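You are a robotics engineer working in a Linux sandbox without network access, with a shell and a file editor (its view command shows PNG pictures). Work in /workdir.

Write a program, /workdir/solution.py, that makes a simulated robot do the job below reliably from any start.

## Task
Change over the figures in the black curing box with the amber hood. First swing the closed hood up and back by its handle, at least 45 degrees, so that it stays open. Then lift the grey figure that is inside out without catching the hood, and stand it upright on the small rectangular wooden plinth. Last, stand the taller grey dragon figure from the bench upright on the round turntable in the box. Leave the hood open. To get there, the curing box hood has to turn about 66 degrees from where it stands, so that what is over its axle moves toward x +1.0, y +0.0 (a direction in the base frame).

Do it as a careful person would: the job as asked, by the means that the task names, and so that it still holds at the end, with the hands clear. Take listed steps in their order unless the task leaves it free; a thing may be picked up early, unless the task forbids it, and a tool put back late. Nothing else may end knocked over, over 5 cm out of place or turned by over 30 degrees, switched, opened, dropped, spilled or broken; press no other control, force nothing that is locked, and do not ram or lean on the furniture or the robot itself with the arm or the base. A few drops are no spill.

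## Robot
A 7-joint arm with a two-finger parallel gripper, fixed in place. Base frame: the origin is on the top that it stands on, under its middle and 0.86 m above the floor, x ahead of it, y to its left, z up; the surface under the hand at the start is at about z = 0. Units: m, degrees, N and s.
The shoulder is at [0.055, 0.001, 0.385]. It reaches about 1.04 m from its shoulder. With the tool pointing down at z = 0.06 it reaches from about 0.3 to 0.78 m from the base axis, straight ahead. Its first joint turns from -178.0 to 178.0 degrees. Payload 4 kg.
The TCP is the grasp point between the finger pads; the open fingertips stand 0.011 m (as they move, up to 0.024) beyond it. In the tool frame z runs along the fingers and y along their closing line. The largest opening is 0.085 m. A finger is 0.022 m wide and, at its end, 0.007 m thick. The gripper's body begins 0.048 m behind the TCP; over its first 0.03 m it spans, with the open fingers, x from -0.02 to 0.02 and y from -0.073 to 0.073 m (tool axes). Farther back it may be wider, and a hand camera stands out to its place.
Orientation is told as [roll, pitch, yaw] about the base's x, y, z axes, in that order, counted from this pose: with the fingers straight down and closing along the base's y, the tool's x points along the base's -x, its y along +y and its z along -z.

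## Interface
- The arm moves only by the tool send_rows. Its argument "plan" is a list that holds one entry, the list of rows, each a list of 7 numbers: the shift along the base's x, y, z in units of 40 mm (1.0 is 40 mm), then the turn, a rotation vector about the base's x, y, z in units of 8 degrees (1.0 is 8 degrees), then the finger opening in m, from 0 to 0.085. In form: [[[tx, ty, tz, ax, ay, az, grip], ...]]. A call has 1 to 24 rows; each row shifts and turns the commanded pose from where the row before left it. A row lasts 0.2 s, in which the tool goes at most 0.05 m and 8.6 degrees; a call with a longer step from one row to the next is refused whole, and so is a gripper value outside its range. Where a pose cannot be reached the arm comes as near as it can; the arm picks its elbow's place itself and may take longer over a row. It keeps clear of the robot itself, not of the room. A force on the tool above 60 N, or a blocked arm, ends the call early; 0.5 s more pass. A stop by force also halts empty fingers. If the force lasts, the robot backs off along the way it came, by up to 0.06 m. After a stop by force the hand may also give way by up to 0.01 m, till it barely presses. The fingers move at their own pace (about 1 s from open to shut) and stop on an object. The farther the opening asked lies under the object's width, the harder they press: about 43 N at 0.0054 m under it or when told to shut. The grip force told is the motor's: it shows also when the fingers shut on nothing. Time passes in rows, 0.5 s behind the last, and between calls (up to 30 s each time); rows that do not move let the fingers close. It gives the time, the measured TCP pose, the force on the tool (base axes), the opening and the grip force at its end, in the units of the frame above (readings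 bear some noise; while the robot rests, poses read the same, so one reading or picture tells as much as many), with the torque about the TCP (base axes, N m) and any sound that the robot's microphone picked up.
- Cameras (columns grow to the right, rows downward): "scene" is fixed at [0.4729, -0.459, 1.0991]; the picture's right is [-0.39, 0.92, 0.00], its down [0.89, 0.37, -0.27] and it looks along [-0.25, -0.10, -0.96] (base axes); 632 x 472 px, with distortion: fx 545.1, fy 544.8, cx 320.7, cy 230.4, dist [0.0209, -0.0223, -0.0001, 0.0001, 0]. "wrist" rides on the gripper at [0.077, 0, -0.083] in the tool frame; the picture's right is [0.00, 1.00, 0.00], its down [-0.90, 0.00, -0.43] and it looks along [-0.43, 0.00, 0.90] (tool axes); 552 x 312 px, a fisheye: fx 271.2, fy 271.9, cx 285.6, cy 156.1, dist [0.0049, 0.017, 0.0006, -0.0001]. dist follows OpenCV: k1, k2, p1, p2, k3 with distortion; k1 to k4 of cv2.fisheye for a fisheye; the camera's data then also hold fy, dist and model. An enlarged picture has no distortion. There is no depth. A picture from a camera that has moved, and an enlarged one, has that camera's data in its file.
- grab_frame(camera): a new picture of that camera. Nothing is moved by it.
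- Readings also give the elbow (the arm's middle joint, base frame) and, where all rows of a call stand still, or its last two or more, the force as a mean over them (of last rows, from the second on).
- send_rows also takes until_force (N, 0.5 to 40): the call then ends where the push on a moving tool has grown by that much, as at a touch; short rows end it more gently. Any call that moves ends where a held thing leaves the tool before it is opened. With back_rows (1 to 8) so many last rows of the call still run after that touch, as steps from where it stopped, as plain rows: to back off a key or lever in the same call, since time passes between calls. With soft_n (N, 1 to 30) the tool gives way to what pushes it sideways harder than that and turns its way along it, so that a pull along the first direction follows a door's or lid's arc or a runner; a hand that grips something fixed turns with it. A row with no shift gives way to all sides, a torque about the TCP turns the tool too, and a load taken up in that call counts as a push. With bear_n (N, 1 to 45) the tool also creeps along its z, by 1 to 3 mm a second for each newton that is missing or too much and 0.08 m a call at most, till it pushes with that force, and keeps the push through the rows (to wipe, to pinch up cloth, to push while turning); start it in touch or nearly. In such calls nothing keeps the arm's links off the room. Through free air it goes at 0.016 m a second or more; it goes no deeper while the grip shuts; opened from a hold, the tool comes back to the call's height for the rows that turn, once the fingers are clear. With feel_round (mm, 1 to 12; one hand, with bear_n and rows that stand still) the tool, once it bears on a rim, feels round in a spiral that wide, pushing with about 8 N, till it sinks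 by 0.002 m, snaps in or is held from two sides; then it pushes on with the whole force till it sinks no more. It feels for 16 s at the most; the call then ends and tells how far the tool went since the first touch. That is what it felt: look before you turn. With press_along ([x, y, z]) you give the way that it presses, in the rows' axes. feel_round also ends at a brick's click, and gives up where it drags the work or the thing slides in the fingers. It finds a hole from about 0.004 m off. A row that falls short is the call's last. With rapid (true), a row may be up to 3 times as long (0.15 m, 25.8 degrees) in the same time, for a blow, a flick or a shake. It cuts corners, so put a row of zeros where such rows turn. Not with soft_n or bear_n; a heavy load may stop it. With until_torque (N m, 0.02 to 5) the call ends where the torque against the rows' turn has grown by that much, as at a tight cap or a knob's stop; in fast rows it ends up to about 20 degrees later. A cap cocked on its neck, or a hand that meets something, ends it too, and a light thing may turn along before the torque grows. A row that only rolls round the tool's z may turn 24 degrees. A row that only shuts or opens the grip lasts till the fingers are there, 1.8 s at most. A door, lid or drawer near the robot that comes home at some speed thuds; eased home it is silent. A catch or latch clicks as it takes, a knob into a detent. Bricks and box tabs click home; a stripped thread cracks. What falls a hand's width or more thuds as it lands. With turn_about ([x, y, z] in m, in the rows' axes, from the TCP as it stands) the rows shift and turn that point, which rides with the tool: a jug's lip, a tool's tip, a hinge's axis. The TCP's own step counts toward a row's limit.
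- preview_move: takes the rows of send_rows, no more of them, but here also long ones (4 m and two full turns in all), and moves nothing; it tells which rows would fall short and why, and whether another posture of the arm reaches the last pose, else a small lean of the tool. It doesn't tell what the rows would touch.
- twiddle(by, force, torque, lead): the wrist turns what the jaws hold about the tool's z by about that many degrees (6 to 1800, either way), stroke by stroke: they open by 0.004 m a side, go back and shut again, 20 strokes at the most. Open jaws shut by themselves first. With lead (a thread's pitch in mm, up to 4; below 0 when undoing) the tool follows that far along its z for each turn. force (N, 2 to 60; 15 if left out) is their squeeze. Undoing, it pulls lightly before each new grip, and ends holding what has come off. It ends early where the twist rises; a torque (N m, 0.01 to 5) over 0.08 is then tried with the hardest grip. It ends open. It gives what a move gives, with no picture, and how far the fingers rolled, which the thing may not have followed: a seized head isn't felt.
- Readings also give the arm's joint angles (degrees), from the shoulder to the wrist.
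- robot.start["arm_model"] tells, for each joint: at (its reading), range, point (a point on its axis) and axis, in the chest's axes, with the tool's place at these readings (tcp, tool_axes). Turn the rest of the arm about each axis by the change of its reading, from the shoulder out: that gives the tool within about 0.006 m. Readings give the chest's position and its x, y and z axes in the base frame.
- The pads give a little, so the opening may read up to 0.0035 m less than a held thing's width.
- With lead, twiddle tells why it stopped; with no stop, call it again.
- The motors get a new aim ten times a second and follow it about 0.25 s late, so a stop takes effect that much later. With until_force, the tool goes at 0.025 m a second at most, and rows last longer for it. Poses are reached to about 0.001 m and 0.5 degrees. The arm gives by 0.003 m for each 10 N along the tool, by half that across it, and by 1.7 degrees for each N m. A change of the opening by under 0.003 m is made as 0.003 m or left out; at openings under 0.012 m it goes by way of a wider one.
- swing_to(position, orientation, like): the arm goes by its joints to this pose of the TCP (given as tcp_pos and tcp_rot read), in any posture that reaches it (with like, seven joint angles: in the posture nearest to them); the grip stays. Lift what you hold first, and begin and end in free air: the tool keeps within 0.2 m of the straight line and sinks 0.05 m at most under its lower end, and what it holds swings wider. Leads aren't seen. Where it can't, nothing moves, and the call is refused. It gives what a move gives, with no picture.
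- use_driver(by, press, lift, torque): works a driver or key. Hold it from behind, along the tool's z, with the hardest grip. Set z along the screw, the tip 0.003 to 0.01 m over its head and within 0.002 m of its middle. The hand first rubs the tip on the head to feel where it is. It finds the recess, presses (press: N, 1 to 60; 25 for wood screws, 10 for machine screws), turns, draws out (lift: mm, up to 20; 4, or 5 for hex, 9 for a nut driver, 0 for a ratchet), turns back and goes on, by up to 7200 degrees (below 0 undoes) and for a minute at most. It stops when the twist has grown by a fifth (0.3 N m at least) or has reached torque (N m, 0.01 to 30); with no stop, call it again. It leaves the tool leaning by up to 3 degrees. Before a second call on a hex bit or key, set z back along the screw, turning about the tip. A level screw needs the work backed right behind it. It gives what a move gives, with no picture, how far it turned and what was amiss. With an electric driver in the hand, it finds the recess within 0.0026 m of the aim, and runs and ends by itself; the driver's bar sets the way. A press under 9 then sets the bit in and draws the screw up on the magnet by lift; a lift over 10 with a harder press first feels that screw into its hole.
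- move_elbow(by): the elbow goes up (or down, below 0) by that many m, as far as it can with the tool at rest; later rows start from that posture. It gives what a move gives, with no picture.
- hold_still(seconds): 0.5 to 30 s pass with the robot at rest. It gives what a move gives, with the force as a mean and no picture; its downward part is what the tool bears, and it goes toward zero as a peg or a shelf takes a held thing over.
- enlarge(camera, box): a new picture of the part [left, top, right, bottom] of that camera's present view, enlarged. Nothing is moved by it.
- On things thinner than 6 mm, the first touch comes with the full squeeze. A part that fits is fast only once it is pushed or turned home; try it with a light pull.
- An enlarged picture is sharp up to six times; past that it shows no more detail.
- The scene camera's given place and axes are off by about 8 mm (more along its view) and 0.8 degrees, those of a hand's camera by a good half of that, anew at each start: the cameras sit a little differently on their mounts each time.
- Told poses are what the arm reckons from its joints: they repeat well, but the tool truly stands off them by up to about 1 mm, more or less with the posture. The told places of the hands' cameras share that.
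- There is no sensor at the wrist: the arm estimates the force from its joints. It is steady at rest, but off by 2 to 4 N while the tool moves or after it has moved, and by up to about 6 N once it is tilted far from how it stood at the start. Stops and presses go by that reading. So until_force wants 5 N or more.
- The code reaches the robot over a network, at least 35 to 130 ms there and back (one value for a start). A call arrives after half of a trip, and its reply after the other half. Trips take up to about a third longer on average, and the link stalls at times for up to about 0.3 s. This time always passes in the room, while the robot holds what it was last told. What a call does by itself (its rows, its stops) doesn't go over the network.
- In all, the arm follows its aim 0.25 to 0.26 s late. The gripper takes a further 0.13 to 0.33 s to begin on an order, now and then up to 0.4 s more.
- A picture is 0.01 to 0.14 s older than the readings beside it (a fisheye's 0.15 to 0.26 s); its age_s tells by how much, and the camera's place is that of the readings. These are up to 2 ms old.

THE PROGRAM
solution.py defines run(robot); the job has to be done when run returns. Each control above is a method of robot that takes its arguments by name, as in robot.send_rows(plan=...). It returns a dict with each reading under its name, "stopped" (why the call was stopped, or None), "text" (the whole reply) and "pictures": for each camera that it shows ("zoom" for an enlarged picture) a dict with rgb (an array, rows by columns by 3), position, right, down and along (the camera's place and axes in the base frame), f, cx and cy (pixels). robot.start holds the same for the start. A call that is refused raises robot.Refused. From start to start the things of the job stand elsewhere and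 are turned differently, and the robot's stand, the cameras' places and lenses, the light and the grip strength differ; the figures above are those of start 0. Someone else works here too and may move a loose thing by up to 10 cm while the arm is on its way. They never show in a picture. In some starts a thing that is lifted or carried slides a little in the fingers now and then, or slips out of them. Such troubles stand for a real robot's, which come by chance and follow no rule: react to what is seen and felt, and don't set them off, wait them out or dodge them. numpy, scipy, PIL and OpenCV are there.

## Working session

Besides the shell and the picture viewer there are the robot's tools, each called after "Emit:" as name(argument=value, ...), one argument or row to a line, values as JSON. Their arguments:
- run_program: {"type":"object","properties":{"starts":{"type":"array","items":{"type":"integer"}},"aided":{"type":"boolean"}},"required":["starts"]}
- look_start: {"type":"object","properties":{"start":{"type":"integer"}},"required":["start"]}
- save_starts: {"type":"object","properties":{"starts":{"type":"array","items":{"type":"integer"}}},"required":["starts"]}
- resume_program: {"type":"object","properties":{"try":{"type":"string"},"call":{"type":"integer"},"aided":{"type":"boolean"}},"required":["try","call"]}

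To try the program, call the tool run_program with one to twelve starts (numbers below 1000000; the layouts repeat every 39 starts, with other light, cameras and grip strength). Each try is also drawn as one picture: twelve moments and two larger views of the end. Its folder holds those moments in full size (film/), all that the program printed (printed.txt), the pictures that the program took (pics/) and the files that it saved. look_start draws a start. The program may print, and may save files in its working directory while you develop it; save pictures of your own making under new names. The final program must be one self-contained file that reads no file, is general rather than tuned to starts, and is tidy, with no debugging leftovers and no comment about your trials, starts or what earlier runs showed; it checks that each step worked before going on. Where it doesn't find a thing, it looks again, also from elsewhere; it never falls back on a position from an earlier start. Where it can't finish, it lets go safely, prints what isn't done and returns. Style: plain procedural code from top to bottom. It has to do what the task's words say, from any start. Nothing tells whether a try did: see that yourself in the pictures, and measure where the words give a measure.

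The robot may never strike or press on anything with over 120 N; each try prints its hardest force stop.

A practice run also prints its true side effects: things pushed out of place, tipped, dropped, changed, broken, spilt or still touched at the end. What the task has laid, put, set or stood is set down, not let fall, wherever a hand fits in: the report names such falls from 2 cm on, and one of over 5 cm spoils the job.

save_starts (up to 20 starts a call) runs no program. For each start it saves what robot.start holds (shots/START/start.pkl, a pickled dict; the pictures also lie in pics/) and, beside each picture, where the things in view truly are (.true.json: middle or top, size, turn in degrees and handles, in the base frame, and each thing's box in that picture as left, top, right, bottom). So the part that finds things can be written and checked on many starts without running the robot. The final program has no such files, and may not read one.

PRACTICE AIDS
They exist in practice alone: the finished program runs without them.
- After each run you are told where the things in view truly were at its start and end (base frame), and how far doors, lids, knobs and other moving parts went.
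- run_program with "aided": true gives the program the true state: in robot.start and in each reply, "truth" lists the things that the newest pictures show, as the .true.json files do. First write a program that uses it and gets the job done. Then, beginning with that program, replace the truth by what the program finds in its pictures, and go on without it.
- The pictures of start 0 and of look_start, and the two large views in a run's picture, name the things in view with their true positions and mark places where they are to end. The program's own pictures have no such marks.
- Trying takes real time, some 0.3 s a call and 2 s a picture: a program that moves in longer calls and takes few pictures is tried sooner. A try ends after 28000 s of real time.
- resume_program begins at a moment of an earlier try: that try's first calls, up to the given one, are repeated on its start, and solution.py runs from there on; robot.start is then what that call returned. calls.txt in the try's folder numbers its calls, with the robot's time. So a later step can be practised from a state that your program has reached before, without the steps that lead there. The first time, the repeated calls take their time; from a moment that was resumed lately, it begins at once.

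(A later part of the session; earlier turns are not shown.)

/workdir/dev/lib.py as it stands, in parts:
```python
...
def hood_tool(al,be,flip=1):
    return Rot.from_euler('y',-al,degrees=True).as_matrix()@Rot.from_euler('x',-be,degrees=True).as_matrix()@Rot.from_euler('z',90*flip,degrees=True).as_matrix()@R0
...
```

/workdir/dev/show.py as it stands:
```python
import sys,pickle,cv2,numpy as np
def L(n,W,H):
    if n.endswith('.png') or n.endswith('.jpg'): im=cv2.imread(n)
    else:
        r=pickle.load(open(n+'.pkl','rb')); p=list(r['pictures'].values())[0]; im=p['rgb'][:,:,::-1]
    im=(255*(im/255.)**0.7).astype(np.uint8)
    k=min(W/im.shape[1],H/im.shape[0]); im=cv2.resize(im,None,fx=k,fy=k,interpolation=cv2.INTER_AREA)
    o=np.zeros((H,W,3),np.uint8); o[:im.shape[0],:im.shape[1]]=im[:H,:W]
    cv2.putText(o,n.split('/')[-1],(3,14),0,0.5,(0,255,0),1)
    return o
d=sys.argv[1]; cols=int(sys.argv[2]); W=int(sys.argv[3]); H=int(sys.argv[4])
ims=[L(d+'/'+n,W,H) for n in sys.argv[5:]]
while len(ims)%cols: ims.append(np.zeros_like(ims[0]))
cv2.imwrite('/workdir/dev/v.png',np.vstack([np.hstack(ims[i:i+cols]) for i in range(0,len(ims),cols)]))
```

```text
truly, at the end (base frame, m): curing box hood middle [0.603, -0.64, 0.158], turned to 71.2 degrees (shut 0.0, open 85.0); raw robot casting middle [0.476, -0.62, 0.085], turned -92.0 degrees; statue plinth middle [0.11, -0.724, 0.013], turned -178.0 degrees; raw dragon casting middle [0.153, -0.822, 0.053], turned 5.0 degrees; curing box turntable top top [0.465, -0.64, 0.048], turned -90.0 degrees; sponge middle [0.065, -0.831, 0.016]; bright paint pot middle [0.285, -0.831, 0.023], turned 0.0 degrees; bright paint pot middle [0.285, -0.881, 0.023], turned 0.0 degrees; bright paint pot middle [0.285, -0.931, 0.023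], turned 0.0 degrees; curing box start button middle [0.32, -0.57, 0.043], slid to -0.0 (shut 0.0, open 0.002); paint mixer shake button middle [0.415, -0.83, 0.063], slid to -0.0 (shut 0.0, open 0.002); badge blank middle [0.185, -1.01, 0.003], turned -90.0 degrees; badge press lever middle [0.348, -1.05, 0.331], turned to -0.0 degrees (shut 0.0, open 35.0); badge press ram middle [0.37, -1.05, 0.183], slid to -0.0 (shut 0.0, open 0.087); curing box turntable middle [0.465, -0.64, 0.045], turned to -0.0 degrees (shut 0.0, open 360.0); badge blank middle [0.185, -1.09, 0.003], turned -90.0 degrees
truly, parts that move: curing box hood turns from 0 (shut) to 85 (open) degrees: -0 at the start, -0 to 73.2 on the way, 71.2 at the end; ultrasonic bath start button slides from 0 (shut) to 2 (open) mm: -0 at the start, -0 to -0 on the way, -0 at the end; ultrasonic bath time knob turns from 0 (shut) to 60 (open) degrees: 0 at the start, 0 to 0 on the way, 0 at the end; curing box start button slides from 0 (shut) to 2 (open) mm: -0 at the start, -0 to -0 on the way, -0 at the end; paint mixer shake button slides from 0 (shut) to 2 (open) mm: -0 at the start, -0 to -0 on the way, -0 at the end; paint mixer spinning cup turns from 0 (shut) to 360 (open) degrees: 0 at the start, 0 to 0 on the way, 0 at the end; badge press ram slides from 0 (shut) to 87 (open) mm: -0 at the start, -0 to -0 on the way, -0 at the end; badge press lever turns from 0 (shut) to 35 (open) degrees: -0 at the start, -0 to -0 on the way, -0 at the end
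grip [0.3824, -0.63, 0.2074] [1.1, 2.2, -2.1] [-0.07, 0.06, -0.35] 0.0068 [-59.7, 45.7, 2.6, 97.8, -14.4, -8.8, -22.5]
arc [0.6487, -0.6298, 0.2619] [-2.3, 1.9, -0.9] [-0.34, 0.15, -0.07] 0.0068 [-26.1, 63.9, 40.1, 52.0, -23.4, 29.8, -49.3]
  aim [ 0.649  -0.63    0.2617]
open [0.6511, -0.6297, 0.2635] [3.0, 0.9, 0.1] [-0.29, 0.09, -0.19] 0.018 [-26.3, 63.7, 39.7, 51.9, -23.6, 29.5, -49.2]
ROBOT {'name': 'raw robot casting', 'centre': [0.476, -0.62, 0.085], 'size': [0.063, 0.052, 0.073], 'yaw': -92.0, 'tilt': 0, 'foot_top_z': [0.048, 0.121]} 71.2
fig [0.4145, -0.5962, 0.1796] [1.5, 0.1, -2.2] [-0.09, 0.12, -0.21] 0.0853 [-61.7, 52.9, 16.8, 79.7, -65.1, 43.7, -82.8]
p [0.0749, -0.6468, 0.2272] [-0.1, 1.0, -0.7] [-0.04, 0.12, -0.1] 0.0853 [-75.8, 43.4, 32.9, 92.6, -67.1, 39.9, -99.4]
d [0.1154, -0.7447, 0.2266] [1.0, 1.8, -1.6] [-0.31, -0.04, -0.29] 0.0853 [-74.5, 55.1, 36.4, 67.7, -60.8, 49.4, -117.1]

start 9: the program ran to its end; ended at 50 s after 34 calls; force stops 0; side effects: none; picture: runs/011_start9/film.png
truly, at the start (base frame, m): curing box hood middle [0.464, -0.69, 0.125], turned to -0.0 degrees (shut 0.0, open 85.0); statue plinth middle [-0.001, -0.521, 0.013], turned 175.0 degrees; raw dragon casting middle [0.251, -0.591, 0.053], turned 154.0 degrees; water jug middle [0.145, -0.38, 0.073], turned -90.0 degrees; ultrasonic bath time knob middle [0.39, -0.36, 0.109], turned to 0.0 degrees (shut 0.0, open 60.0); ultrasonic bath start button middle [0.392, -0.415, 0.103], slid to -0.0 (shut 0.0, open 0.002); pickup winder wire spool middle [0.175, -0.126, 0.076], turned to 0.0 degrees (shut 0.0, open 360.0)
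truly, at the end (base frame, m): curing box hood middle [0.603, -0.69, 0.158], turned to 71.2 degrees (shut 0.0, open 85.0); raw robot casting middle [0.465, -0.69, 0.085], turned 0.0 degrees; statue plinth middle [-0.001, -0.521, 0.013], turned 175.0 degrees; raw dragon casting middle [0.251, -0.591, 0.053], turned 154.0 degrees; curing box turntable top top [0.465, -0.69, 0.048], turned -90.0 degrees; curing box start button middle [0.32, -0.62, 0.043], slid to -0.0 (shut 0.0, open 0.002); water jug middle [0.145, -0.38, 0.073], turned -90.0 degrees; ultrasonic bath start button middle [0.392, -0.415, 0.103], slid to -0.0 (shut 0.0, open 0.002); ultrasonic bath time knob middle [0.39, -0.36, 0.109], turned to 0.0 degrees (shut 0.0, open 60.0); bright paint pot middle [0.244, -0.82, 0.023], turned 0.0 degrees; sponge middle [0.024, -0.82, 0.016]; curing box turntable middle [0.465, -0.69, 0.045], turned to 0.0 degrees (shut 0.0, open 360.0); bright paint pot middle [0.244, -0.87, 0.023], turned 0.0 degrees; cleaning tank middle [0.52, -0.42, 0.118], turned 0.0 degrees; bright paint pot middle [0.244, -0.92, 0.023], turned 0.0 degrees; paint mixer shake button middle [0.415, -0.88, 0.063], slid to -0.0 (shut 0.0, open 0.002)
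truly, parts that move: curing box hood turns from 0 (shut) to 85 (open) degrees: -0 at the start, -0 to 73.1 on the way, 71.2 at the end; ultrasonic bath time knob turns from 0 (shut) to 60 (open) degrees: 0 at the start, 0 to 0 on the way, 0 at the end; ultrasonic bath start button slides from 0 (shut) to 2 (open) mm: -0 at the start, -0 to -0 on the way, -0 at the end; pickup winder wire spool turns from 0 (shut) to 360 (open) degrees: 0 at the start, 0 to 0 on the way, 0 at the end; curing box start button slides from 0 (shut) to 2 (open) mm: -0 at the start, -0 to -0 on the way, -0 at the end; paint mixer shake button slides from 0 (shut) to 2 (open) mm: -0 at the start, -0 to -0 on the way, -0 at the end; paint mixer spinning cup turns from 0 (shut) to 360 (open) degrees: 0 at the start, 0 to 0 on the way, 0 at the end; badge press ram slides from 0 (shut) to 87 (open) mm: -0 at the start, -0 to -0 on the way, -0 at the end
grip [0.3825, -0.6799, 0.2082] [3.3, -0.7, -0.2] [-0.13, 0.57, -0.12] 0.0068 [-60.7, 49.6, 5.4, 88.3, 20.2, -3.6, -56.5]
arc [0.6485, -0.6794, 0.262] [-0.5, -4.6, 4.4] [0.4, 0.52, 0.09] 0.0068 [-41.0, 66.6, 9.5, 37.1, 16.0, 35.7, -66.4]
  aim [ 0.6491 -0.6799  0.2625]
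open [0.6498, -0.6783, 0.2624] [4.4, 0.0, 2.9] [0.23, 0.56, -0.19] 0.0184 [-40.8, 66.6, 9.6, 37.0, 16.0, 35.8, -66.6]
ROBOT {'name': 'raw robot casting', 'centre': [0.465, -0.69, 0.085], 'size': [0.063, 0.052, 0.073], 'yaw': 0.0, 'tilt': 0, 'foot_top_z': [0.048, 0.121]} 71.2
fig [0.403, -0.6689, 0.1801] [0.9, -1.1, 2.5] [0.07, 0.42, 0.06] 0.0853 [-77.9, 60.3, -9.3, 61.3, -30.7, 41.3, -105.1]
p [-0.0599, -0.4582, 0.2272] [1.0, -0.5, 0.7] [0.1, 0.38, 0.02] 0.0853 [-132.4, 32.4, -12.6, 110.6, -40.1, 36.3, -72.1]
d [0.1723, -0.5589, 0.2271] [0.7, -0.4, 1.9] [-0.11, 0.33, 0.07] 0.0853 [-101.5, 40.9, -12.9, 92.0, -30.0, 41.4, -88.5]

start 12: the program ran to its end; ended at 48 s after 34 calls; force stops 0; side effects: none; picture: runs/011_start12/film.png
truly, at the start (base frame, m): curing box hood middle [0.464, -0.69, 0.125], turned to -0.0 degrees (shut 0.0, open 85.0); statue plinth middle [0.218, -0.672, 0.013], turned -157.0 degrees; raw dragon casting middle [0.278, -0.504, 0.053], turned -72.0 degrees; resin casting manual middle [0.533, -0.064, 0.455], turned -90.0 degrees; turntable manual middle [0.54, -0.046, 0.455], turned -90.0 degrees; drum tuning manual middle [0.537, -0.028, 0.455], turned -90.0 degrees; patch wiring manual middle [0.542, -0.01, 0.455], turned -90.0 degrees; room acoustics manual middle [0.532, 0.008, 0.455], turned -90.0 degrees; mic placement manual middle [0.532, 0.026, 0.455], turned -90.0 degrees; valve data manual middle [0.541, 0.044, 0.455], turned -90.0 degrees; tape deck manual middle [0.537, 0.062, 0.455], turned -90.0 degrees; soldering station heat knob middle [0.433, 0.055, 0.245], turned to -0.0 degrees (shut 0.0, open 270.0); ultrasonic bath time knob middle [0.39, -0.36, 0.109], turned to 0.0 degrees (shut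 0.0, open 60.0); pickup winder zero button middle [0.325, -0.128, 0.063], slid to -0.0 (shut 0.0, open 0.002); ultrasonic bath start button middle [0.392, -0.415, 0.103], slid to -0.0 (shut 0.0, open 0.002); cleaning tank middle [0.52, -0.42, 0.118], turned 0.0 degrees
truly, at the end (base frame, m): curing box hood middle [0.603, -0.69, 0.158], turned to 71.1 degrees (shut 0.0, open 85.0); raw robot casting middle [0.441, -0.69, 0.085], turned 68.0 degrees; statue plinth middle [0.218, -0.672, 0.013], turned -157.0 degrees; raw dragon casting middle [0.278, -0.504, 0.053], turned -72.0 degrees; curing box turntable top top [0.465, -0.69, 0.048], turned -90.0 degrees; water jug middle [0.145, -0.38, 0.073], turned -90.0 degrees; ultrasonic bath start button middle [0.392, -0.415, 0.103], slid to -0.0 (shut 0.0, open 0.002); ultrasonic bath time knob middle [0.39, -0.36, 0.109], turned to 0.0 degrees (shut 0.0, open 60.0); curing box start button middle [0.32, -0.62, 0.043], slid to -0.0 (shut 0.0, open 0.002); cleaning tank middle [0.52, -0.42, 0.118], turned 0.0 degrees; pickup winder wire spool middle [0.175, -0.126, 0.076], turned to 0.0 degrees (shut 0.0, open 360.0); curing box turntable middle [0.465, -0.69, 0.045], turned to -0.0 degrees (shut 0.0, open 360.0); bright paint pot middle [0.206, -0.82, 0.023], turned 0.0 degrees; pickup winder zero button middle [0.325, -0.128, 0.063], slid to -0.0 (shut 0.0, open 0.002); pickup winder crank middle [0.225, -0.079, 0.094], turned to 0.0 degrees (shut 0.0, open 360.0); bright paint pot middle [0.206, -0.87, 0.023], turned 0.0 degrees
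truly, parts that move: curing box hood turns from 0 (shut) to 85 (open) degrees: -0 at the start, -0 to 73.3 on the way, 71.1 at the end; soldering station heat knob turns from 0 (shut) to 270 (open) degrees: -0 at the start, -0 to -0 on the way, -0 at the end; ultrasonic bath time knob turns from 0 (shut) to 60 (open) degrees: 0 at the start, 0 to 0 on the way, 0 at the end; pickup winder zero button slides from 0 (shut) to 2 (open) mm: -0 at the start, -0 to -0 on the way, -0 at the end; ultrasonic bath start button slides from 0 (shut) to 2 (open) mm: -0 at the start, -0 to -0 on the way, -0 at the end; curing box start button slides from 0 (shut) to 2 (open) mm: -0 at the start, -0 to -0 on the way, -0 at the end; paint mixer shake button slides from 0 (shut) to 2 (open) mm: -0 at the start, -0 to -0 on the way, -0 at the end; paint mixer spinning cup turns from 0 (shut) to 360 (open) degrees: 0 at the start, 0 to 0 on the way, 0 at the end
grip [0.3829, -0.6805, 0.2064] [1.1, 1.8, 0.5] [-0.34, 0.11, -0.15] 0.0068 [-62.1, 49.8, 3.0, 88.0, -8.6, -3.2, -26.3]
arc [0.6492, -0.6803, 0.2607] [-1.7, 2.7, -0.1] [-0.58, 0.06, -0.17] 0.0068 [-35.0, 68.1, 32.0, 37.7, -14.3, 35.3, -53.2]
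  aim [ 0.6495 -0.6805  0.2607]
open [0.6508, -0.6798, 0.2625] [1.9, 3.4, 1.2] [-0.42, 0.03, -0.24] 0.0171 [-35.3, 68.2, 31.7, 36.9, -14.5, 36.1, -53.2]
ROBOT {'name': 'raw robot casting', 'centre': [0.441, -0.69, 0.085], 'size': [0.063, 0.052, 0.073], 'yaw': 68.0, 'tilt': 0, 'foot_top_z': [0.048, 0.121]} 71.1
fig [0.3802, -0.6679, 0.1797] [-0.6, 1.6, 1.5] [-0.03, 0.11, -0.06] 0.0847 [-70.3, 59.1, 12.5, 64.1, -55.5, 49.4, -90.1]
p [0.1412, -0.6351, 0.227] [-0.5, 1.4, 1.2] [-0.17, 0.17, -0.01] 0.0847 [-86.4, 47.7, 17.8, 77.7, -51.8, 57.4, -79.5]
d [0.1968, -0.4793, 0.2271] [-0.1, 1.2, -0.5] [-0.13, 0.04, 0.02] 0.0847 [-83.8, 33.5, 11.4, 107.2, -53.9, 45.8, -62.9]

start 14: the program ran to its end; ended at 49 s after 34 calls; force stops 0; side effects: none; picture: runs/011_start14/film.png
truly, at the start (base frame, m): curing box hood middle [0.464, -0.69, 0.125], turned to -0.0 degrees (shut 0.0, open 85.0); statue plinth middle [0.061, -0.654, 0.013], turned 160.0 degrees; raw dragon casting middle [0.024, -0.481, 0.053], turned -151.0 degrees; resin casting manual middle [0.533, -0.064, 0.455], turned -90.0 degrees; turntable manual middle [0.54, -0.046, 0.455], turned -90.0 degrees; drum tuning manual middle [0.537, -0.028, 0.455], turned -90.0 degrees; patch wiring manual middle [0.542, -0.01, 0.455], turned -90.0 degrees; room acoustics manual middle [0.532, 0.008, 0.455], turned -90.0 degrees; mic placement manual middle [0.532, 0.026, 0.455], turned -90.0 degrees; valve data manual middle [0.541, 0.044, 0.455], turned -90.0 degrees; tape deck manual middle [0.537, 0.062, 0.455], turned -90.0 degrees; soldering station heat knob middle [0.433, 0.055, 0.245], turned to -0.0 degrees (shut 0.0, open 270.0); bright paint pot middle [0.652, -0.37, 0.583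], turned -115.0 degrees; soldering station power switch middle [0.429, 0.155, 0.24], turned to -0.0 degrees (shut 0.0, open 44.0); bright paint pot middle [0.652, -0.413, 0.583], turned -78.0 degrees; pickup winder zero button middle [0.325, -0.128, 0.063], slid to -0.0 (shut 0.0, open 0.002)
truly, at the end (base frame, m): curing box hood middle [0.605, -0.69, 0.158], turned to 71.9 degrees (shut 0.0, open 85.0); raw robot casting middle [0.45, -0.678, 0.085], turned -129.0 degrees; statue plinth middle [0.061, -0.654, 0.013], turned 160.0 degrees; raw dragon casting middle [0.024, -0.481, 0.053], turned -151.0 degrees; curing box turntable top top [0.465, -0.69, 0.048], turned -90.0 degrees; water jug middle [0.145, -0.38, 0.073], turned -90.0 degrees; sponge middle [0.033, -0.82, 0.016]; pickup winder wire spool middle [0.175, -0.126, 0.076], turned to 0.0 degrees (shut 0.0, open 360.0); curing box start button middle [0.32, -0.62, 0.043], slid to -0.0 (shut 0.0, open 0.002)
truly, parts that move: curing box hood turns from 0 (shut) to 85 (open) degrees: -0 at the start, -0 to 73.5 on the way, 71.9 at the end; soldering station heat knob turns from 0 (shut) to 270 (open) degrees: -0 at the start, -0 to -0 on the way, -0 at the end; soldering station power switch turns from 0 (shut) to 44 (open) degrees: -0 at the start, -0 to -0 on the way, -0 at the end; pickup winder zero button slides from 0 (shut) to 2 (open) mm: -0 at the start, -0 to -0 on the way, -0 at the end; ultrasonic bath start button slides from 0 (shut) to 2 (open) mm: -0 at the start, -0 to -0 on the way, -0 at the end; ultrasonic bath time knob turns from 0 (shut) to 60 (open) degrees: 0 at the start, 0 to 0 on the way, 0 at the end; curing box start button slides from 0 (shut) to 2 (open) mm: -0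 at the start, -0 to -0 on the way, -0 at the end; paint mixer shake button slides from 0 (shut) to 2 (open) mm: -0 at the start, -0 to -0 on the way, -0 at the end
grip [0.3826, -0.6805, 0.208] [2.1, 0.5, -2.1] [-0.13, 0.41, -0.11] 0.0067 [-63.8, 49.6, 0.0, 87.9, -36.7, -3.6, 3.3]
arc [0.6484, -0.6806, 0.2636] [-0.4, -0.8, -1.0] [-0.17, 0.35, -0.03] 0.0067 [-31.2, 70.5, 49.3, 37.9, -37.4, 38.5, -43.7]
  aim [ 0.6492 -0.6805  0.2623]
open [0.651, -0.6805, 0.2651] [3.6, -0.9, 0.1] [-0.19, 0.11, -0.13] 0.0179 [-31.0, 70.4, 49.2, 38.3, -37.5, 37.6, -43.6]
ROBOT {'name': 'raw robot casting', 'centre': [0.45, -0.678, 0.085], 'size': [0.063, 0.052, 0.073], 'yaw': -129.0, 'tilt': 0, 'foot_top_z': [0.048, 0.121]} 71.9
fig [0.388, -0.6554, 0.1791] [1.1, -0.3, -2.1] [-0.01, -0.15, -0.06] 0.0851 [-61.0, 60.2, 30.6, 67.2, -71.9, 57.0, -84.3]
p [-0.0032, -0.6, 0.2273] [1.8, -0.6, -1.0] [-0.11, 0.16, -0.15] 0.0851 [-87.0, 48.1, 40.8, 86.6, -67.3, 66.3, -67.5]
d [-0.0581, -0.4599, 0.2281] [0.4, -1.2, -1.6] [0.06, -0.16, 0.05] 0.0851 [-98.7, 44.3, 39.9, 94.3, -54.7, 77.6, -34.5]

start 15: the program ran to its end; ended at 50 s after 34 calls; force stops 0; side effects: none; picture: runs/011_start15/film.png
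truly, at the start (base frame, m): curing box hood middle [0.464, -0.64, 0.125], turned to -0.0 degrees (shut 0.0, open 85.0); statue plinth middle [0.214, -0.689, 0.013], turned -11.0 degrees; raw dragon casting middle [0.292, -0.37, 0.053], turned 156.0 degrees; resin casting manual middle [0.533, -0.014, 0.455], turned -90.0 degrees; turntable manual middle [0.54, 0.004, 0.455], turned -90.0 degrees; drum tuning manual middle [0.537, 0.022, 0.455], turned -90.0 degrees; patch wiring manual middle [0.542, 0.04, 0.455], turned -90.0 degrees; room acoustics manual middle [0.532, 0.058, 0.455], turned -90.0 degrees; mic placement manual middle [0.532, 0.076, 0.455], turned -90.0 degrees; tape deck manual middle [0.537, 0.112, 0.455], turned -90.0 degrees; soldering station heat knob middle [0.433, 0.105, 0.245], turned to -0.0 degrees (shut 0.0, open 270.0); bright paint pot middle [0.652, -0.406, 0.583], turned -91.0 degrees; soldering station power switch middle [0.429, 0.205, 0.24], turned to -0.0 degrees (shut 0.0, open 44.0); ultrasonic bath time knob middle [0.39, -0.31, 0.109], turned to 0.0 degrees (shut 0.0, open 60.0); bright paint pot middle [0.652, -0.449, 0.583], turned -104.0 degrees; pickup winder zero button middle [0.325, -0.078, 0.063], slid to -0.0 (shut 0.0, open 0.002)
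truly, at the end (base frame, m): curing box hood middle [0.604, -0.64, 0.158], turned to 71.8 degrees (shut 0.0, open 85.0); raw robot casting middle [0.476, -0.651, 0.085], turned -124.0 degrees; statue plinth middle [0.214, -0.689, 0.013], turned -11.0 degrees; raw dragon casting middle [0.292, -0.37, 0.053], turned 156.0 degrees; curing box turntable top top [0.465, -0.64, 0.048], turned -90.0 degrees; water jug middle [0.145, -0.33, 0.073], turned -90.0 degrees; ultrasonic bath start button middle [0.392, -0.365, 0.103], slid to -0.0 (shut 0.0, open 0.002); ultrasonic bath time knob middle [0.39, -0.31, 0.109], turned to 0.0 degrees (shut 0.0, open 60.0); curing box start button middle [0.32, -0.57, 0.043], slid to -0.0 (shut 0.0, open 0.002); cleaning tank middle [0.52, -0.37, 0.118], turned 0.0 degrees; pickup winder wire spool middle [0.175, -0.076, 0.076], turned to 0.0 degrees (shut 0.0, open 360.0); pickup winder zero button middle [0.325, -0.078, 0.063], slid to -0.0 (shut 0.0, open 0.002); curing box turntable middle [0.465, -0.64, 0.045], turned to -0.0 degrees (shut 0.0, open 360.0); pickup winder crank middle [0.225, -0.029, 0.094], turned to 0.0 degrees (shut 0.0, open 360.0); bright paint pot middle [0.247, -0.77, 0.023], turned 0.0 degrees
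truly, parts that move: curing box hood turns from 0 (shut) to 85 (open) degrees: -0 at the start, -0 to 73.6 on the way, 71.8 at the end; soldering station heat knob turns from 0 (shut) to 270 (open) degrees: -0 at the start, -0 to -0 on the way, -0 at the end; soldering station power switch turns from 0 (shut) to 44 (open) degrees: -0 at the start, -0 to -0 on the way, -0 at the end; ultrasonic bath time knob turns from 0 (shut) to 60 (open) degrees: 0 at the start, 0 to 0 on the way, 0 at the end; pickup winder zero button slides from 0 (shut) to 2 (open) mm: -0 at the start, -0 to -0 on the way, -0 at the end; ultrasonic bath start button slides from 0 (shut) to 2 (open) mm: -0 at the start, -0 to -0 on the way, -0 at the end; curing box start button slides from 0 (shut) to 2 (open) mm: -0 at the start, -0 to -0 on the way, -0 at the end; paint mixer shake button slides from 0 (shut) to 2 (open) mm: -0 at the start, -0 to -0 on the way, -0 at the end
grip [0.3816, -0.6313, 0.2074] [-0.5, -0.8, 2.6] [0.57, 0.22, -0.05] 0.0068 [-63.6, 46.0, -3.3, 97.6, -31.7, -10.6, -2.6]
arc [0.6485, -0.6315, 0.2611] [-0.3, -3.6, 1.9] [0.23, 0.32, -0.18] 0.0068 [-22.8, 66.8, 52.0, 52.1, -40.9, 32.7, -40.3]
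  aim [ 0.6482 -0.6313  0.2617]
open [0.6511, -0.6291, 0.2636] [4.1, -1.2, 3.0] [0.55, 0.32, -0.22] 0.018 [-22.8, 66.3, 51.2, 52.5, -41.2, 32.2, -39.4]
ROBOT {'name': 'raw robot casting', 'centre': [0.476, -0.651, 0.085], 'size': [0.063, 0.052, 0.073], 'yaw': -124.0, 'tilt': 0, 'foot_top_z': [0.048, 0.121]} 71.8
fig [0.4142, -0.6285, 0.1794] [-0.1, -2.1, 2.9] [0.42, 0.33, 0.2] 0.0853 [-56.0, 58.6, 32.6, 72.2, -74.7, 55.2, -83.1]
p [0.1691, -0.6175, 0.2268] [0.5, -1.6, 2.0] [0.37, 0.2, 0.08] 0.0853 [-59.5, 45.2, 45.8, 96.6, -75.9, 47.1, -93.6]
d [0.2132, -0.4021, 0.2279] [-1.2, -1.9, -0.7] [0.29, -0.31, 0.05] 0.0853 [-67.6, 38.6, 32.6, 102.2, -49.0, 71.0, -32.8]

start 26: the program ran to its end; ended at 47 s after 34 calls; force stops 0; side effects: none; picture: runs/011_start26/film.png
truly, at the start (base frame, m): curing box hood middle [0.464, -0.69, 0.125], turned to -0.0 degrees (shut 0.0, open 85.0); statue plinth middle [0.185, -0.64, 0.013], turned 168.0 degrees; raw dragon casting middle [-0.006, -0.524, 0.053], turned 144.0 degrees; resin casting manual middle [0.533, -0.064, 0.455], turned -90.0 degrees; turntable manual middle [0.54, -0.046, 0.455], turned -90.0 degrees; drum tuning manual middle [0.537, -0.028, 0.455], turned -90.0 degrees; patch wiring manual middle [0.542, -0.01, 0.455], turned -90.0 degrees; room acoustics manual middle [0.532, 0.008, 0.455], turned -90.0 degrees; mic placement manual middle [0.532, 0.026, 0.455], turned -90.0 degrees; valve data manual middle [0.541, 0.044, 0.455], turned -90.0 degrees; tape deck manual middle [0.537, 0.062, 0.455], turned -90.0 degrees; soldering station heat knob middle [0.433, 0.055, 0.245], turned to -0.0 degrees (shut 0.0, open 270.0); ultrasonic bath time knob middle [0.39, -0.36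, 0.109], turned to 0.0 degrees (shut 0.0, open 60.0); pickup winder zero button middle [0.325, -0.128, 0.063], slid to -0.0 (shut 0.0, open 0.002); ultrasonic bath start button middle [0.392, -0.415, 0.103], slid to -0.0 (shut 0.0, open 0.002); pickup winder crank middle [0.225, -0.079, 0.094], turned to 0.0 degrees (shut 0.0, open 360.0)
truly, at the end (base frame, m): curing box hood middle [0.604, -0.69, 0.158], turned to 71.5 degrees (shut 0.0, open 85.0); raw robot casting middle [0.465, -0.69, 0.085], turned 0.0 degrees; statue plinth middle [0.185, -0.64, 0.013], turned 168.0 degrees; raw dragon casting middle [-0.006, -0.524, 0.053], turned 144.0 degrees; curing box turntable top top [0.465, -0.69, 0.048], turned -90.0 degrees; water jug middle [0.145, -0.38, 0.073], turned -90.0 degrees; sponge middle [0.035, -0.82, 0.016]
truly, parts that move: curing box hood turns from 0 (shut) to 85 (open) degrees: -0 at the start, -0 to 73.4 on the way, 71.5 at the end; soldering station heat knob turns from 0 (shut) to 270 (open) degrees: -0 at the start, -0 to -0 on the way, -0 at the end; ultrasonic bath time knob turns from 0 (shut) to 60 (open) degrees: 0 at the start, 0 to 0 on the way, 0 at the end; pickup winder zero button slides from 0 (shut) to 2 (open) mm: -0 at the start, -0 to -0 on the way, -0 at the end; ultrasonic bath start button slides from 0 (shut) to 2 (open) mm: -0 at the start, -0 to -0 on the way, -0 at the end; pickup winder crank turns from 0 (shut) to 360 (open) degrees: 0 at the start, 0 to 0 on the way, 0 at the end; curing box start button slides from 0 (shut) to 2 (open) mm: -0 at the start, -0 to -0 on the way, -0 at the end; paint mixer shake button slides from 0 (shut) to 2 (open) mm: -0 at the start, -0 to -0 on the way, -0 at the end
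grip [0.3826, -0.6802, 0.2073] [1.7, 0.8, -1.9] [-0.48, 0.29, -0.52] 0.0067 [-62.9, 49.7, 1.9, 88.0, -10.0, -3.0, -24.5]
arc [0.6496, -0.68, 0.2614] [0.6, 2.2, 0.0] [-0.36, 0.41, -0.27] 0.0067 [-34.7, 68.3, 33.1, 37.4, -15.5, 35.7, -52.8]
  aim [ 0.6492 -0.6802  0.2616]
open [0.6514, -0.6795, 0.2633] [4.5, 0.1, 0.9] [-0.1, 0.27, -0.24] 0.0179 [-34.7, 68.3, 33.1, 36.9, -15.5, 36.1, -52.9]
ROBOT {'name': 'raw robot casting', 'centre': [0.465, -0.69, 0.085], 'size': [0.063, 0.052, 0.073], 'yaw': 0.0, 'tilt': 0, 'foot_top_z': [0.048, 0.121]} 71.5
fig [0.4033, -0.6675, 0.1789] [0.6, 1.7, 1.5] [-0.2, 0.31, -0.32] 0.0848 [-67.4, 60.2, 15.1, 62.1, -57.2, 50.2, -91.9]
p [0.1107, -0.599, 0.2281] [2.6, 0.3, 0.2] [0.05, 0.36, -0.15] 0.0848 [-88.4, 43.5, 18.7, 86.7, -53.8, 55.0, -74.0]
d [-0.0639, -0.4618, 0.2274] [2.2, 1.1, 0.3] [-0.15, 0.26, -0.27] 0.0848 [-106.4, 33.1, 24.3, 110.5, -59.6, 51.2, -56.3]

start 33: the program ran to its end; ended at 49 s after 34 calls; force stops 0; side effects: none; picture: runs/011_start33/film.png
truly, at the start (base frame, m): curing box hood middle [0.464, -0.64, 0.125], turned to -0.0 degrees (shut 0.0, open 85.0); statue plinth middle [0.086, -0.567, 0.013], turned -89.0 degrees; raw dragon casting middle [0.192, -0.847, 0.053], turned 82.0 degrees; ultrasonic bath time knob middle [0.39, -0.31, 0.109], turned to 0.0 degrees (shut 0.0, open 60.0); resin casting manual middle [0.533, -0.014, 0.455], turned -90.0 degrees; ultrasonic bath start button middle [0.392, -0.365, 0.103], slid to -0.0 (shut 0.0, open 0.002); turntable manual middle [0.54, 0.004, 0.455], turned -90.0 degrees; cleaning tank middle [0.52, -0.37, 0.118], turned 0.0 degrees; drum tuning manual middle [0.537, 0.022, 0.455], turned -90.0 degrees; patch wiring manual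 middle [0.542, 0.04, 0.455], turned -90.0 degrees; room acoustics manual middle [0.532, 0.058, 0.455], turned -90.0 degrees; mic placement manual middle [0.532, 0.076, 0.455], turned -90.0 degrees
truly, at the end (base frame, m): curing box hood middle [0.604, -0.64, 0.158], turned to 71.7 degrees (shut 0.0, open 85.0); raw robot casting middle [0.478, -0.625, 0.085], turned -149.0 degrees; statue plinth middle [0.086, -0.567, 0.013], turned -89.0 degrees; raw dragon casting middle [0.192, -0.847, 0.053], turned 82.0 degrees; curing box turntable top top [0.465, -0.64, 0.048], turned -90.0 degrees; sponge middle [0.065, -0.857, 0.016]; bright paint pot middle [0.285, -0.857, 0.023], turned 0.0 degrees; bright paint pot middle [0.285, -0.907, 0.023], turned 0.0 degrees; bright paint pot middle [0.285, -0.957, 0.023], turned 0.0 degrees; paint mixer shake button middle [0.415, -0.83, 0.063], slid to -0.0 (shut 0.0, open 0.002); curing box start button middle [0.32, -0.57, 0.043], slid to -0.0 (shut 0.0, open 0.002); badge blank middle [0.185, -1.01, 0.003], turned -90.0 degrees; badge press lever middle [0.348, -1.05, 0.331], turned to -0.0 degrees (shut 0.0, open 35.0); badge press ram middle [0.37, -1.05, 0.183], slid to -0.0 (shut 0.0, open 0.087); paint mixer spinning cup middle [0.485, -0.86, 0.069], turned to 0.0 degrees (shut 0.0, open 360.0); curing box turntable middle [0.465, -0.64, 0.045], turned to -0.0 degrees (shut 0.0, open 360.0)
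truly, parts that move: curing box hood turns from 0 (shut) to 85 (open) degrees: -0 at the start, -0 to 73.4 on the way, 71.7 at the end; ultrasonic bath time knob turns from 0 (shut) to 60 (open) degrees: 0 at the start, 0 to 0 on the way, 0 at the end; ultrasonic bath start button slides from 0 (shut) to 2 (open) mm: -0 at the start, -0 to -0 on the way, -0 at the end; curing box start button slides from 0 (shut) to 2 (open) mm: -0 at the start, -0 to -0 on the way, -0 at the end; paint mixer shake button slides from 0 (shut) to 2 (open) mm: -0 at the start, -0 to -0 on the way, -0 at the end; paint mixer spinning cup turns from 0 (shut) to 360 (open) degrees: 0 at the start, 0 to 0 on the way, 0 at the end; badge press ram slides from 0 (shut) to 87 (open) mm: -0 at the start, -0 to -0 on the way, -0 at the end; badge press lever turns from 0 (shut) to 35 (open) degrees: -0 at the start, -0 to -0 on the way, -0 at the end
grip [0.3821, -0.6301, 0.2074] [-0.2, 0.6, 0.1] [0.12, 0.09, 0.18] 0.0068 [-58.0, 45.8, 5.3, 98.3, -4.5, -9.4, -33.2]
arc [0.6491, -0.6299, 0.2614] [-3.0, 0.7, -0.6] [0.0, -0.04, 0.48] 0.0068 [-28.1, 62.9, 34.3, 51.5, -14.4, 29.2, -54.6]
  aim [ 0.6487 -0.6301  0.2617]
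open [0.6504, -0.6313, 0.265] [0.2, -1.3, 2.0] [-0.06, -0.2, 0.34] 0.0179 [-28.2, 62.9, 34.3, 50.9, -14.4, 29.5, -54.6]
ROBOT {'name': 'raw robot casting', 'centre': [0.478, -0.625, 0.085], 'size': [0.063, 0.052, 0.073], 'yaw': -149.0, 'tilt': 0, 'foot_top_z': [0.048, 0.121]} 71.7
fig [0.4155, -0.6019, 0.1791] [-1.7, 0.2, -0.3] [-0.1, -0.15, 0.17] 0.0852 [-65.7, 53.0, 9.6, 78.3, -58.8, 40.4, -86.1]
p [0.0186, -0.5154, 0.2263] [-2.5, 0.3, 1.2] [0.05, -0.19, 0.34] 0.0852 [-99.6, 35.8, 17.8, 103.4, -56.2, 50.1, -63.4]
d [0.1497, -0.7722, 0.2279] [-1.2, -1.4, -0.3] [0.21, 0.0, 0.19] 0.0852 [-76.0, 57.9, 31.1, 58.4, -53.9, 50.3, -123.5]

start 35: the program ran to its end; ended at 50 s after 34 calls; force stops 0; side effects: none; picture: runs/011_start35/film.png
truly, at the start (base frame, m): curing box hood middle [0.464, -0.64, 0.125], turned to -0.0 degrees (shut 0.0, open 85.0); statue plinth middle [0.107, -0.78, 0.013], turned -29.0 degrees; raw dragon casting middle [-0.006, -0.351, 0.053], turned 64.0 degrees; ultrasonic bath time knob middle [0.39, -0.31, 0.109], turned to 0.0 degrees (shut 0.0, open 60.0); ultrasonic bath start button middle [0.392, -0.365, 0.103], slid to -0.0 (shut 0.0, open 0.002); cleaning tank middle [0.52, -0.37, 0.118], turned 0.0 degrees; water jug middle [0.145, -0.33, 0.073], turned -90.0 degrees; bright paint pot middle [0.652, -0.363, 0.583], turned -78.0 degrees; bright paint pot middle [0.652, -0.32, 0.583], turned -115.0 degrees; bright paint pot middle [0.652, -0.406, 0.583], turned -91.0 degrees; bright paint pot middle [0.652, -0.449, 0.583], turned -104.0 degrees; bright paint pot middle [0.652, -0.492, 0.583], turned -67.0 degrees; resin casting manual middle [0.533, -0.014, 0.455], turned -90.0 degrees; bright paint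 pot middle [0.652, -0.535, 0.583], turned -80.0 degrees; curing box start button middle [0.32, -0.57, 0.043], slid to -0.0 (shut 0.0, open 0.002); turntable manual middle [0.54, 0.004, 0.455], turned -90.0 degrees
truly, at the end (base frame, m): curing box hood middle [0.605, -0.64, 0.158], turned to 72.0 degrees (shut 0.0, open 85.0); raw robot casting middle [0.455, -0.634, 0.085], turned -23.0 degrees; statue plinth middle [0.107, -0.78, 0.013], turned -29.0 degrees; raw dragon casting middle [-0.006, -0.351, 0.053], turned 64.0 degrees; curing box turntable top top [0.465, -0.64, 0.048], turned -90.0 degrees; water jug middle [0.145, -0.33, 0.073], turned -90.0 degrees; pickup winder wire spool middle [0.175, -0.076, 0.076], turned to 0.0 degrees (shut 0.0, open 360.0); pickup winder crank middle [0.225, -0.029, 0.094], turned to 0.0 degrees (shut 0.0, open 360.0)
truly, parts that move: curing box hood turns from 0 (shut) to 85 (open) degrees: -0 at the start, -0 to 73.6 on the way, 72 at the end; ultrasonic bath time knob turns from 0 (shut) to 60 (open) degrees: 0 at the start, 0 to 0 on the way, 0 at the end; ultrasonic bath start button slides from 0 (shut) to 2 (open) mm: -0 at the start, -0 to -0 on the way, -0 at the end; curing box start button slides from 0 (shut) to 2 (open) mm: -0 at the start, -0 to -0 on the way, -0 at the end; paint mixer shake button slides from 0 (shut) to 2 (open) mm: -0 at the start, -0 to -0 on the way, -0 at the end; paint mixer spinning cup turns from 0 (shut) to 360 (open) degrees: 0 at the start, 0 to 0 on the way, 0 at the end; badge press ram slides from 0 (shut) to 87 (open) mm: -0 at the start, -0 to -0 on the way, -0 at the end; badge press lever turns from 0 (shut) to 35 (open) degrees: -0 at the start, -0 to -0 on the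 way, -0 at the end
grip [0.3824, -0.6307, 0.2073] [-2.4, 0.4, -1.2] [0.08, 0.33, -0.29] 0.0068 [-54.9, 46.0, 10.3, 98.2, 12.8, -9.4, -52.6]
arc [0.6499, -0.6303, 0.2612] [-2.5, -0.4, -1.1] [-0.16, 0.09, 0.03] 0.0068 [-32.8, 61.3, 20.9, 50.9, 6.3, 28.9, -66.2]
  aim [ 0.649  -0.6307  0.2616]
open [0.6514, -0.6296, 0.2636] [-0.4, 1.4, -0.7] [-0.27, -0.09, 0.07] 0.0167 [-32.7, 61.2, 20.9, 50.7, 6.3, 29.1, -66.2]
ROBOT {'name': 'raw robot casting', 'centre': [0.455, -0.634, 0.085], 'size': [0.063, 0.052, 0.073], 'yaw': -23.0, 'tilt': 0, 'foot_top_z': [0.048, 0.121]} 72.0
fig [0.3928, -0.6107, 0.1794] [-1.4, -1.0, -0.2] [0.05, 0.02, 0.11] 0.0853 [-76.4, 53.3, -6.0, 77.6, -42.4, 34.7, -94.2]
p [0.0741, -0.7032, 0.2271] [-0.5, 0.5, -2.0] [-0.01, 0.21, 0.0] 0.0853 [-88.2, 46.7, 12.8, 78.7, -43.3, 35.5, -119.5]
d [-0.085, -0.321, 0.2277] [-0.5, -2.1, -1.4] [0.23, -0.08, -0.04] 0.0853 [-138.5, 29.8, -1.4, 114.2, -32.0, 55.1, -40.1]

start 36: the program ran to its end; ended at 50 s after 34 calls; force stops 0; side effects: none; picture: runs/011_start36/film.png
truly, at the start (base frame, m): curing box hood middle [0.464, -0.64, 0.125], turned to -0.0 degrees (shut 0.0, open 85.0); statue plinth middle [0.167, -0.864, 0.013], turned -103.0 degrees; raw dragon casting middle [0.044, -0.757, 0.053], turned 10.0 degrees; water jug middle [0.145, -0.33, 0.073], turned -90.0 degrees; ultrasonic bath start button middle [0.392, -0.365, 0.103], slid to -0.0 (shut 0.0, open 0.002); ultrasonic bath time knob middle [0.39, -0.31, 0.109], turned to 0.0 degrees (shut 0.0, open 60.0); curing box start button middle [0.32, -0.57, 0.043], slid to -0.0 (shut 0.0, open 0.002)
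truly, at the end (base frame, m): curing box hood middle [0.604, -0.64, 0.158], turned to 71.5 degrees (shut 0.0, open 85.0); raw robot casting middle [0.46, -0.654, 0.085], turned 101.0 degrees; statue plinth middle [0.167, -0.864, 0.013], turned -103.0 degrees; raw dragon casting middle [0.044, -0.757, 0.053], turned 10.0 degrees; curing box turntable top top [0.465, -0.64, 0.048], turned -90.0 degrees; sponge middle [0.065, -0.86, 0.016]; curing box start button middle [0.32, -0.57, 0.043], slid to -0.0 (shut 0.0, open 0.002); bright paint pot middle [0.285, -0.86, 0.023], turned 0.0 degrees; water jug middle [0.145, -0.33, 0.073], turned -90.0 degrees; bright paint pot middle [0.285, -0.91, 0.023], turned 0.0 degrees; badge blank middle [0.185, -1.01, 0.003], turned -90.0 degrees; bright paint pot middle [0.285, -0.96, 0.023], turned 0.0 degrees
truly, parts that move: curing box hood turns from 0 (shut) to 85 (open) degrees: -0 at the start, -0 to 73.4 on the way, 71.5 at the end; ultrasonic bath start button slides from 0 (shut) to 2 (open) mm: -0 at the start, -0 to -0 on the way, -0 at the end; ultrasonic bath time knob turns from 0 (shut) to 60 (open) degrees: 0 at the start, 0 to 0 on the way, 0 at the end; curing box start button slides from 0 (shut) to 2 (open) mm: -0 at the start, -0 to -0 on the way, -0 at the end; paint mixer shake button slides from 0 (shut) to 2 (open) mm: -0 at the start, -0 to -0 on the way, -0 at the end; paint mixer spinning cup turns from 0 (shut) to 360 (open) degrees: 0 at the start, 0 to 0 on the way, 0 at the end; badge press ram slides from 0 (shut) to 87 (open) mm: -0 at the start, -0 to -0 on the way, -0 at the end; badge press lever turns from 0 (shut) to 35 (open) degrees: -0 at the start, -0 to -0 on the way, -0 at the end
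grip [0.3828, -0.6303, 0.2071] [-1.7, 1.1, -0.3] [-0.07, -0.22, -0.12] 0.0067 [-54.1, 46.1, 11.6, 98.0, 17.5, -9.2, -58.0]
arc [0.6493, -0.63, 0.2611] [-1.0, -1.0, 0.2] [-0.34, -0.01, -0.4] 0.0067 [-34.2, 60.8, 16.8, 51.4, 13.3, 28.4, -70.6]
  aim [ 0.6494 -0.6303  0.2614]
open [0.6513, -0.6286, 0.263] [3.0, 1.0, 0.2] [-0.38, -0.03, -0.26] 0.0179 [-34.1, 60.7, 16.8, 51.3, 13.2, 28.6, -70.7]
ROBOT {'name': 'raw robot casting', 'centre': [0.46, -0.654, 0.085], 'size': [0.063, 0.052, 0.073], 'yaw': 101.0, 'tilt': 0, 'foot_top_z': [0.048, 0.121]} 71.5
fig [0.3977, -0.6317, 0.1791] [-0.6, 1.2, 1.4] [-0.19, -0.04, -0.27] 0.0848 [-78.3, 56.1, -9.5, 71.6, -35.1, 36.5, -99.9]
p [0.1284, -0.7889, 0.2266] [-0.4, 1.1, 0.4] [-0.24, -0.07, -0.15] 0.0848 [-85.7, 58.5, 12.3, 52.4, -33.5, 46.9, -134.8]
d [0.0175, -0.6758, 0.2277] [2.2, 0.8, 1.1] [-0.11, 0.3, -0.33] 0.0848 [-96.8, 43.4, 5.5, 85.2, -37.9, 29.6, -121.7]
```

```bash
cd /workdir
cd runs/011_start12; python3 ../../dev/show.py . 5 380 380 v0 v1 v2 v3 h b r p d ../011_start0/d
```

```text
(no output)
```

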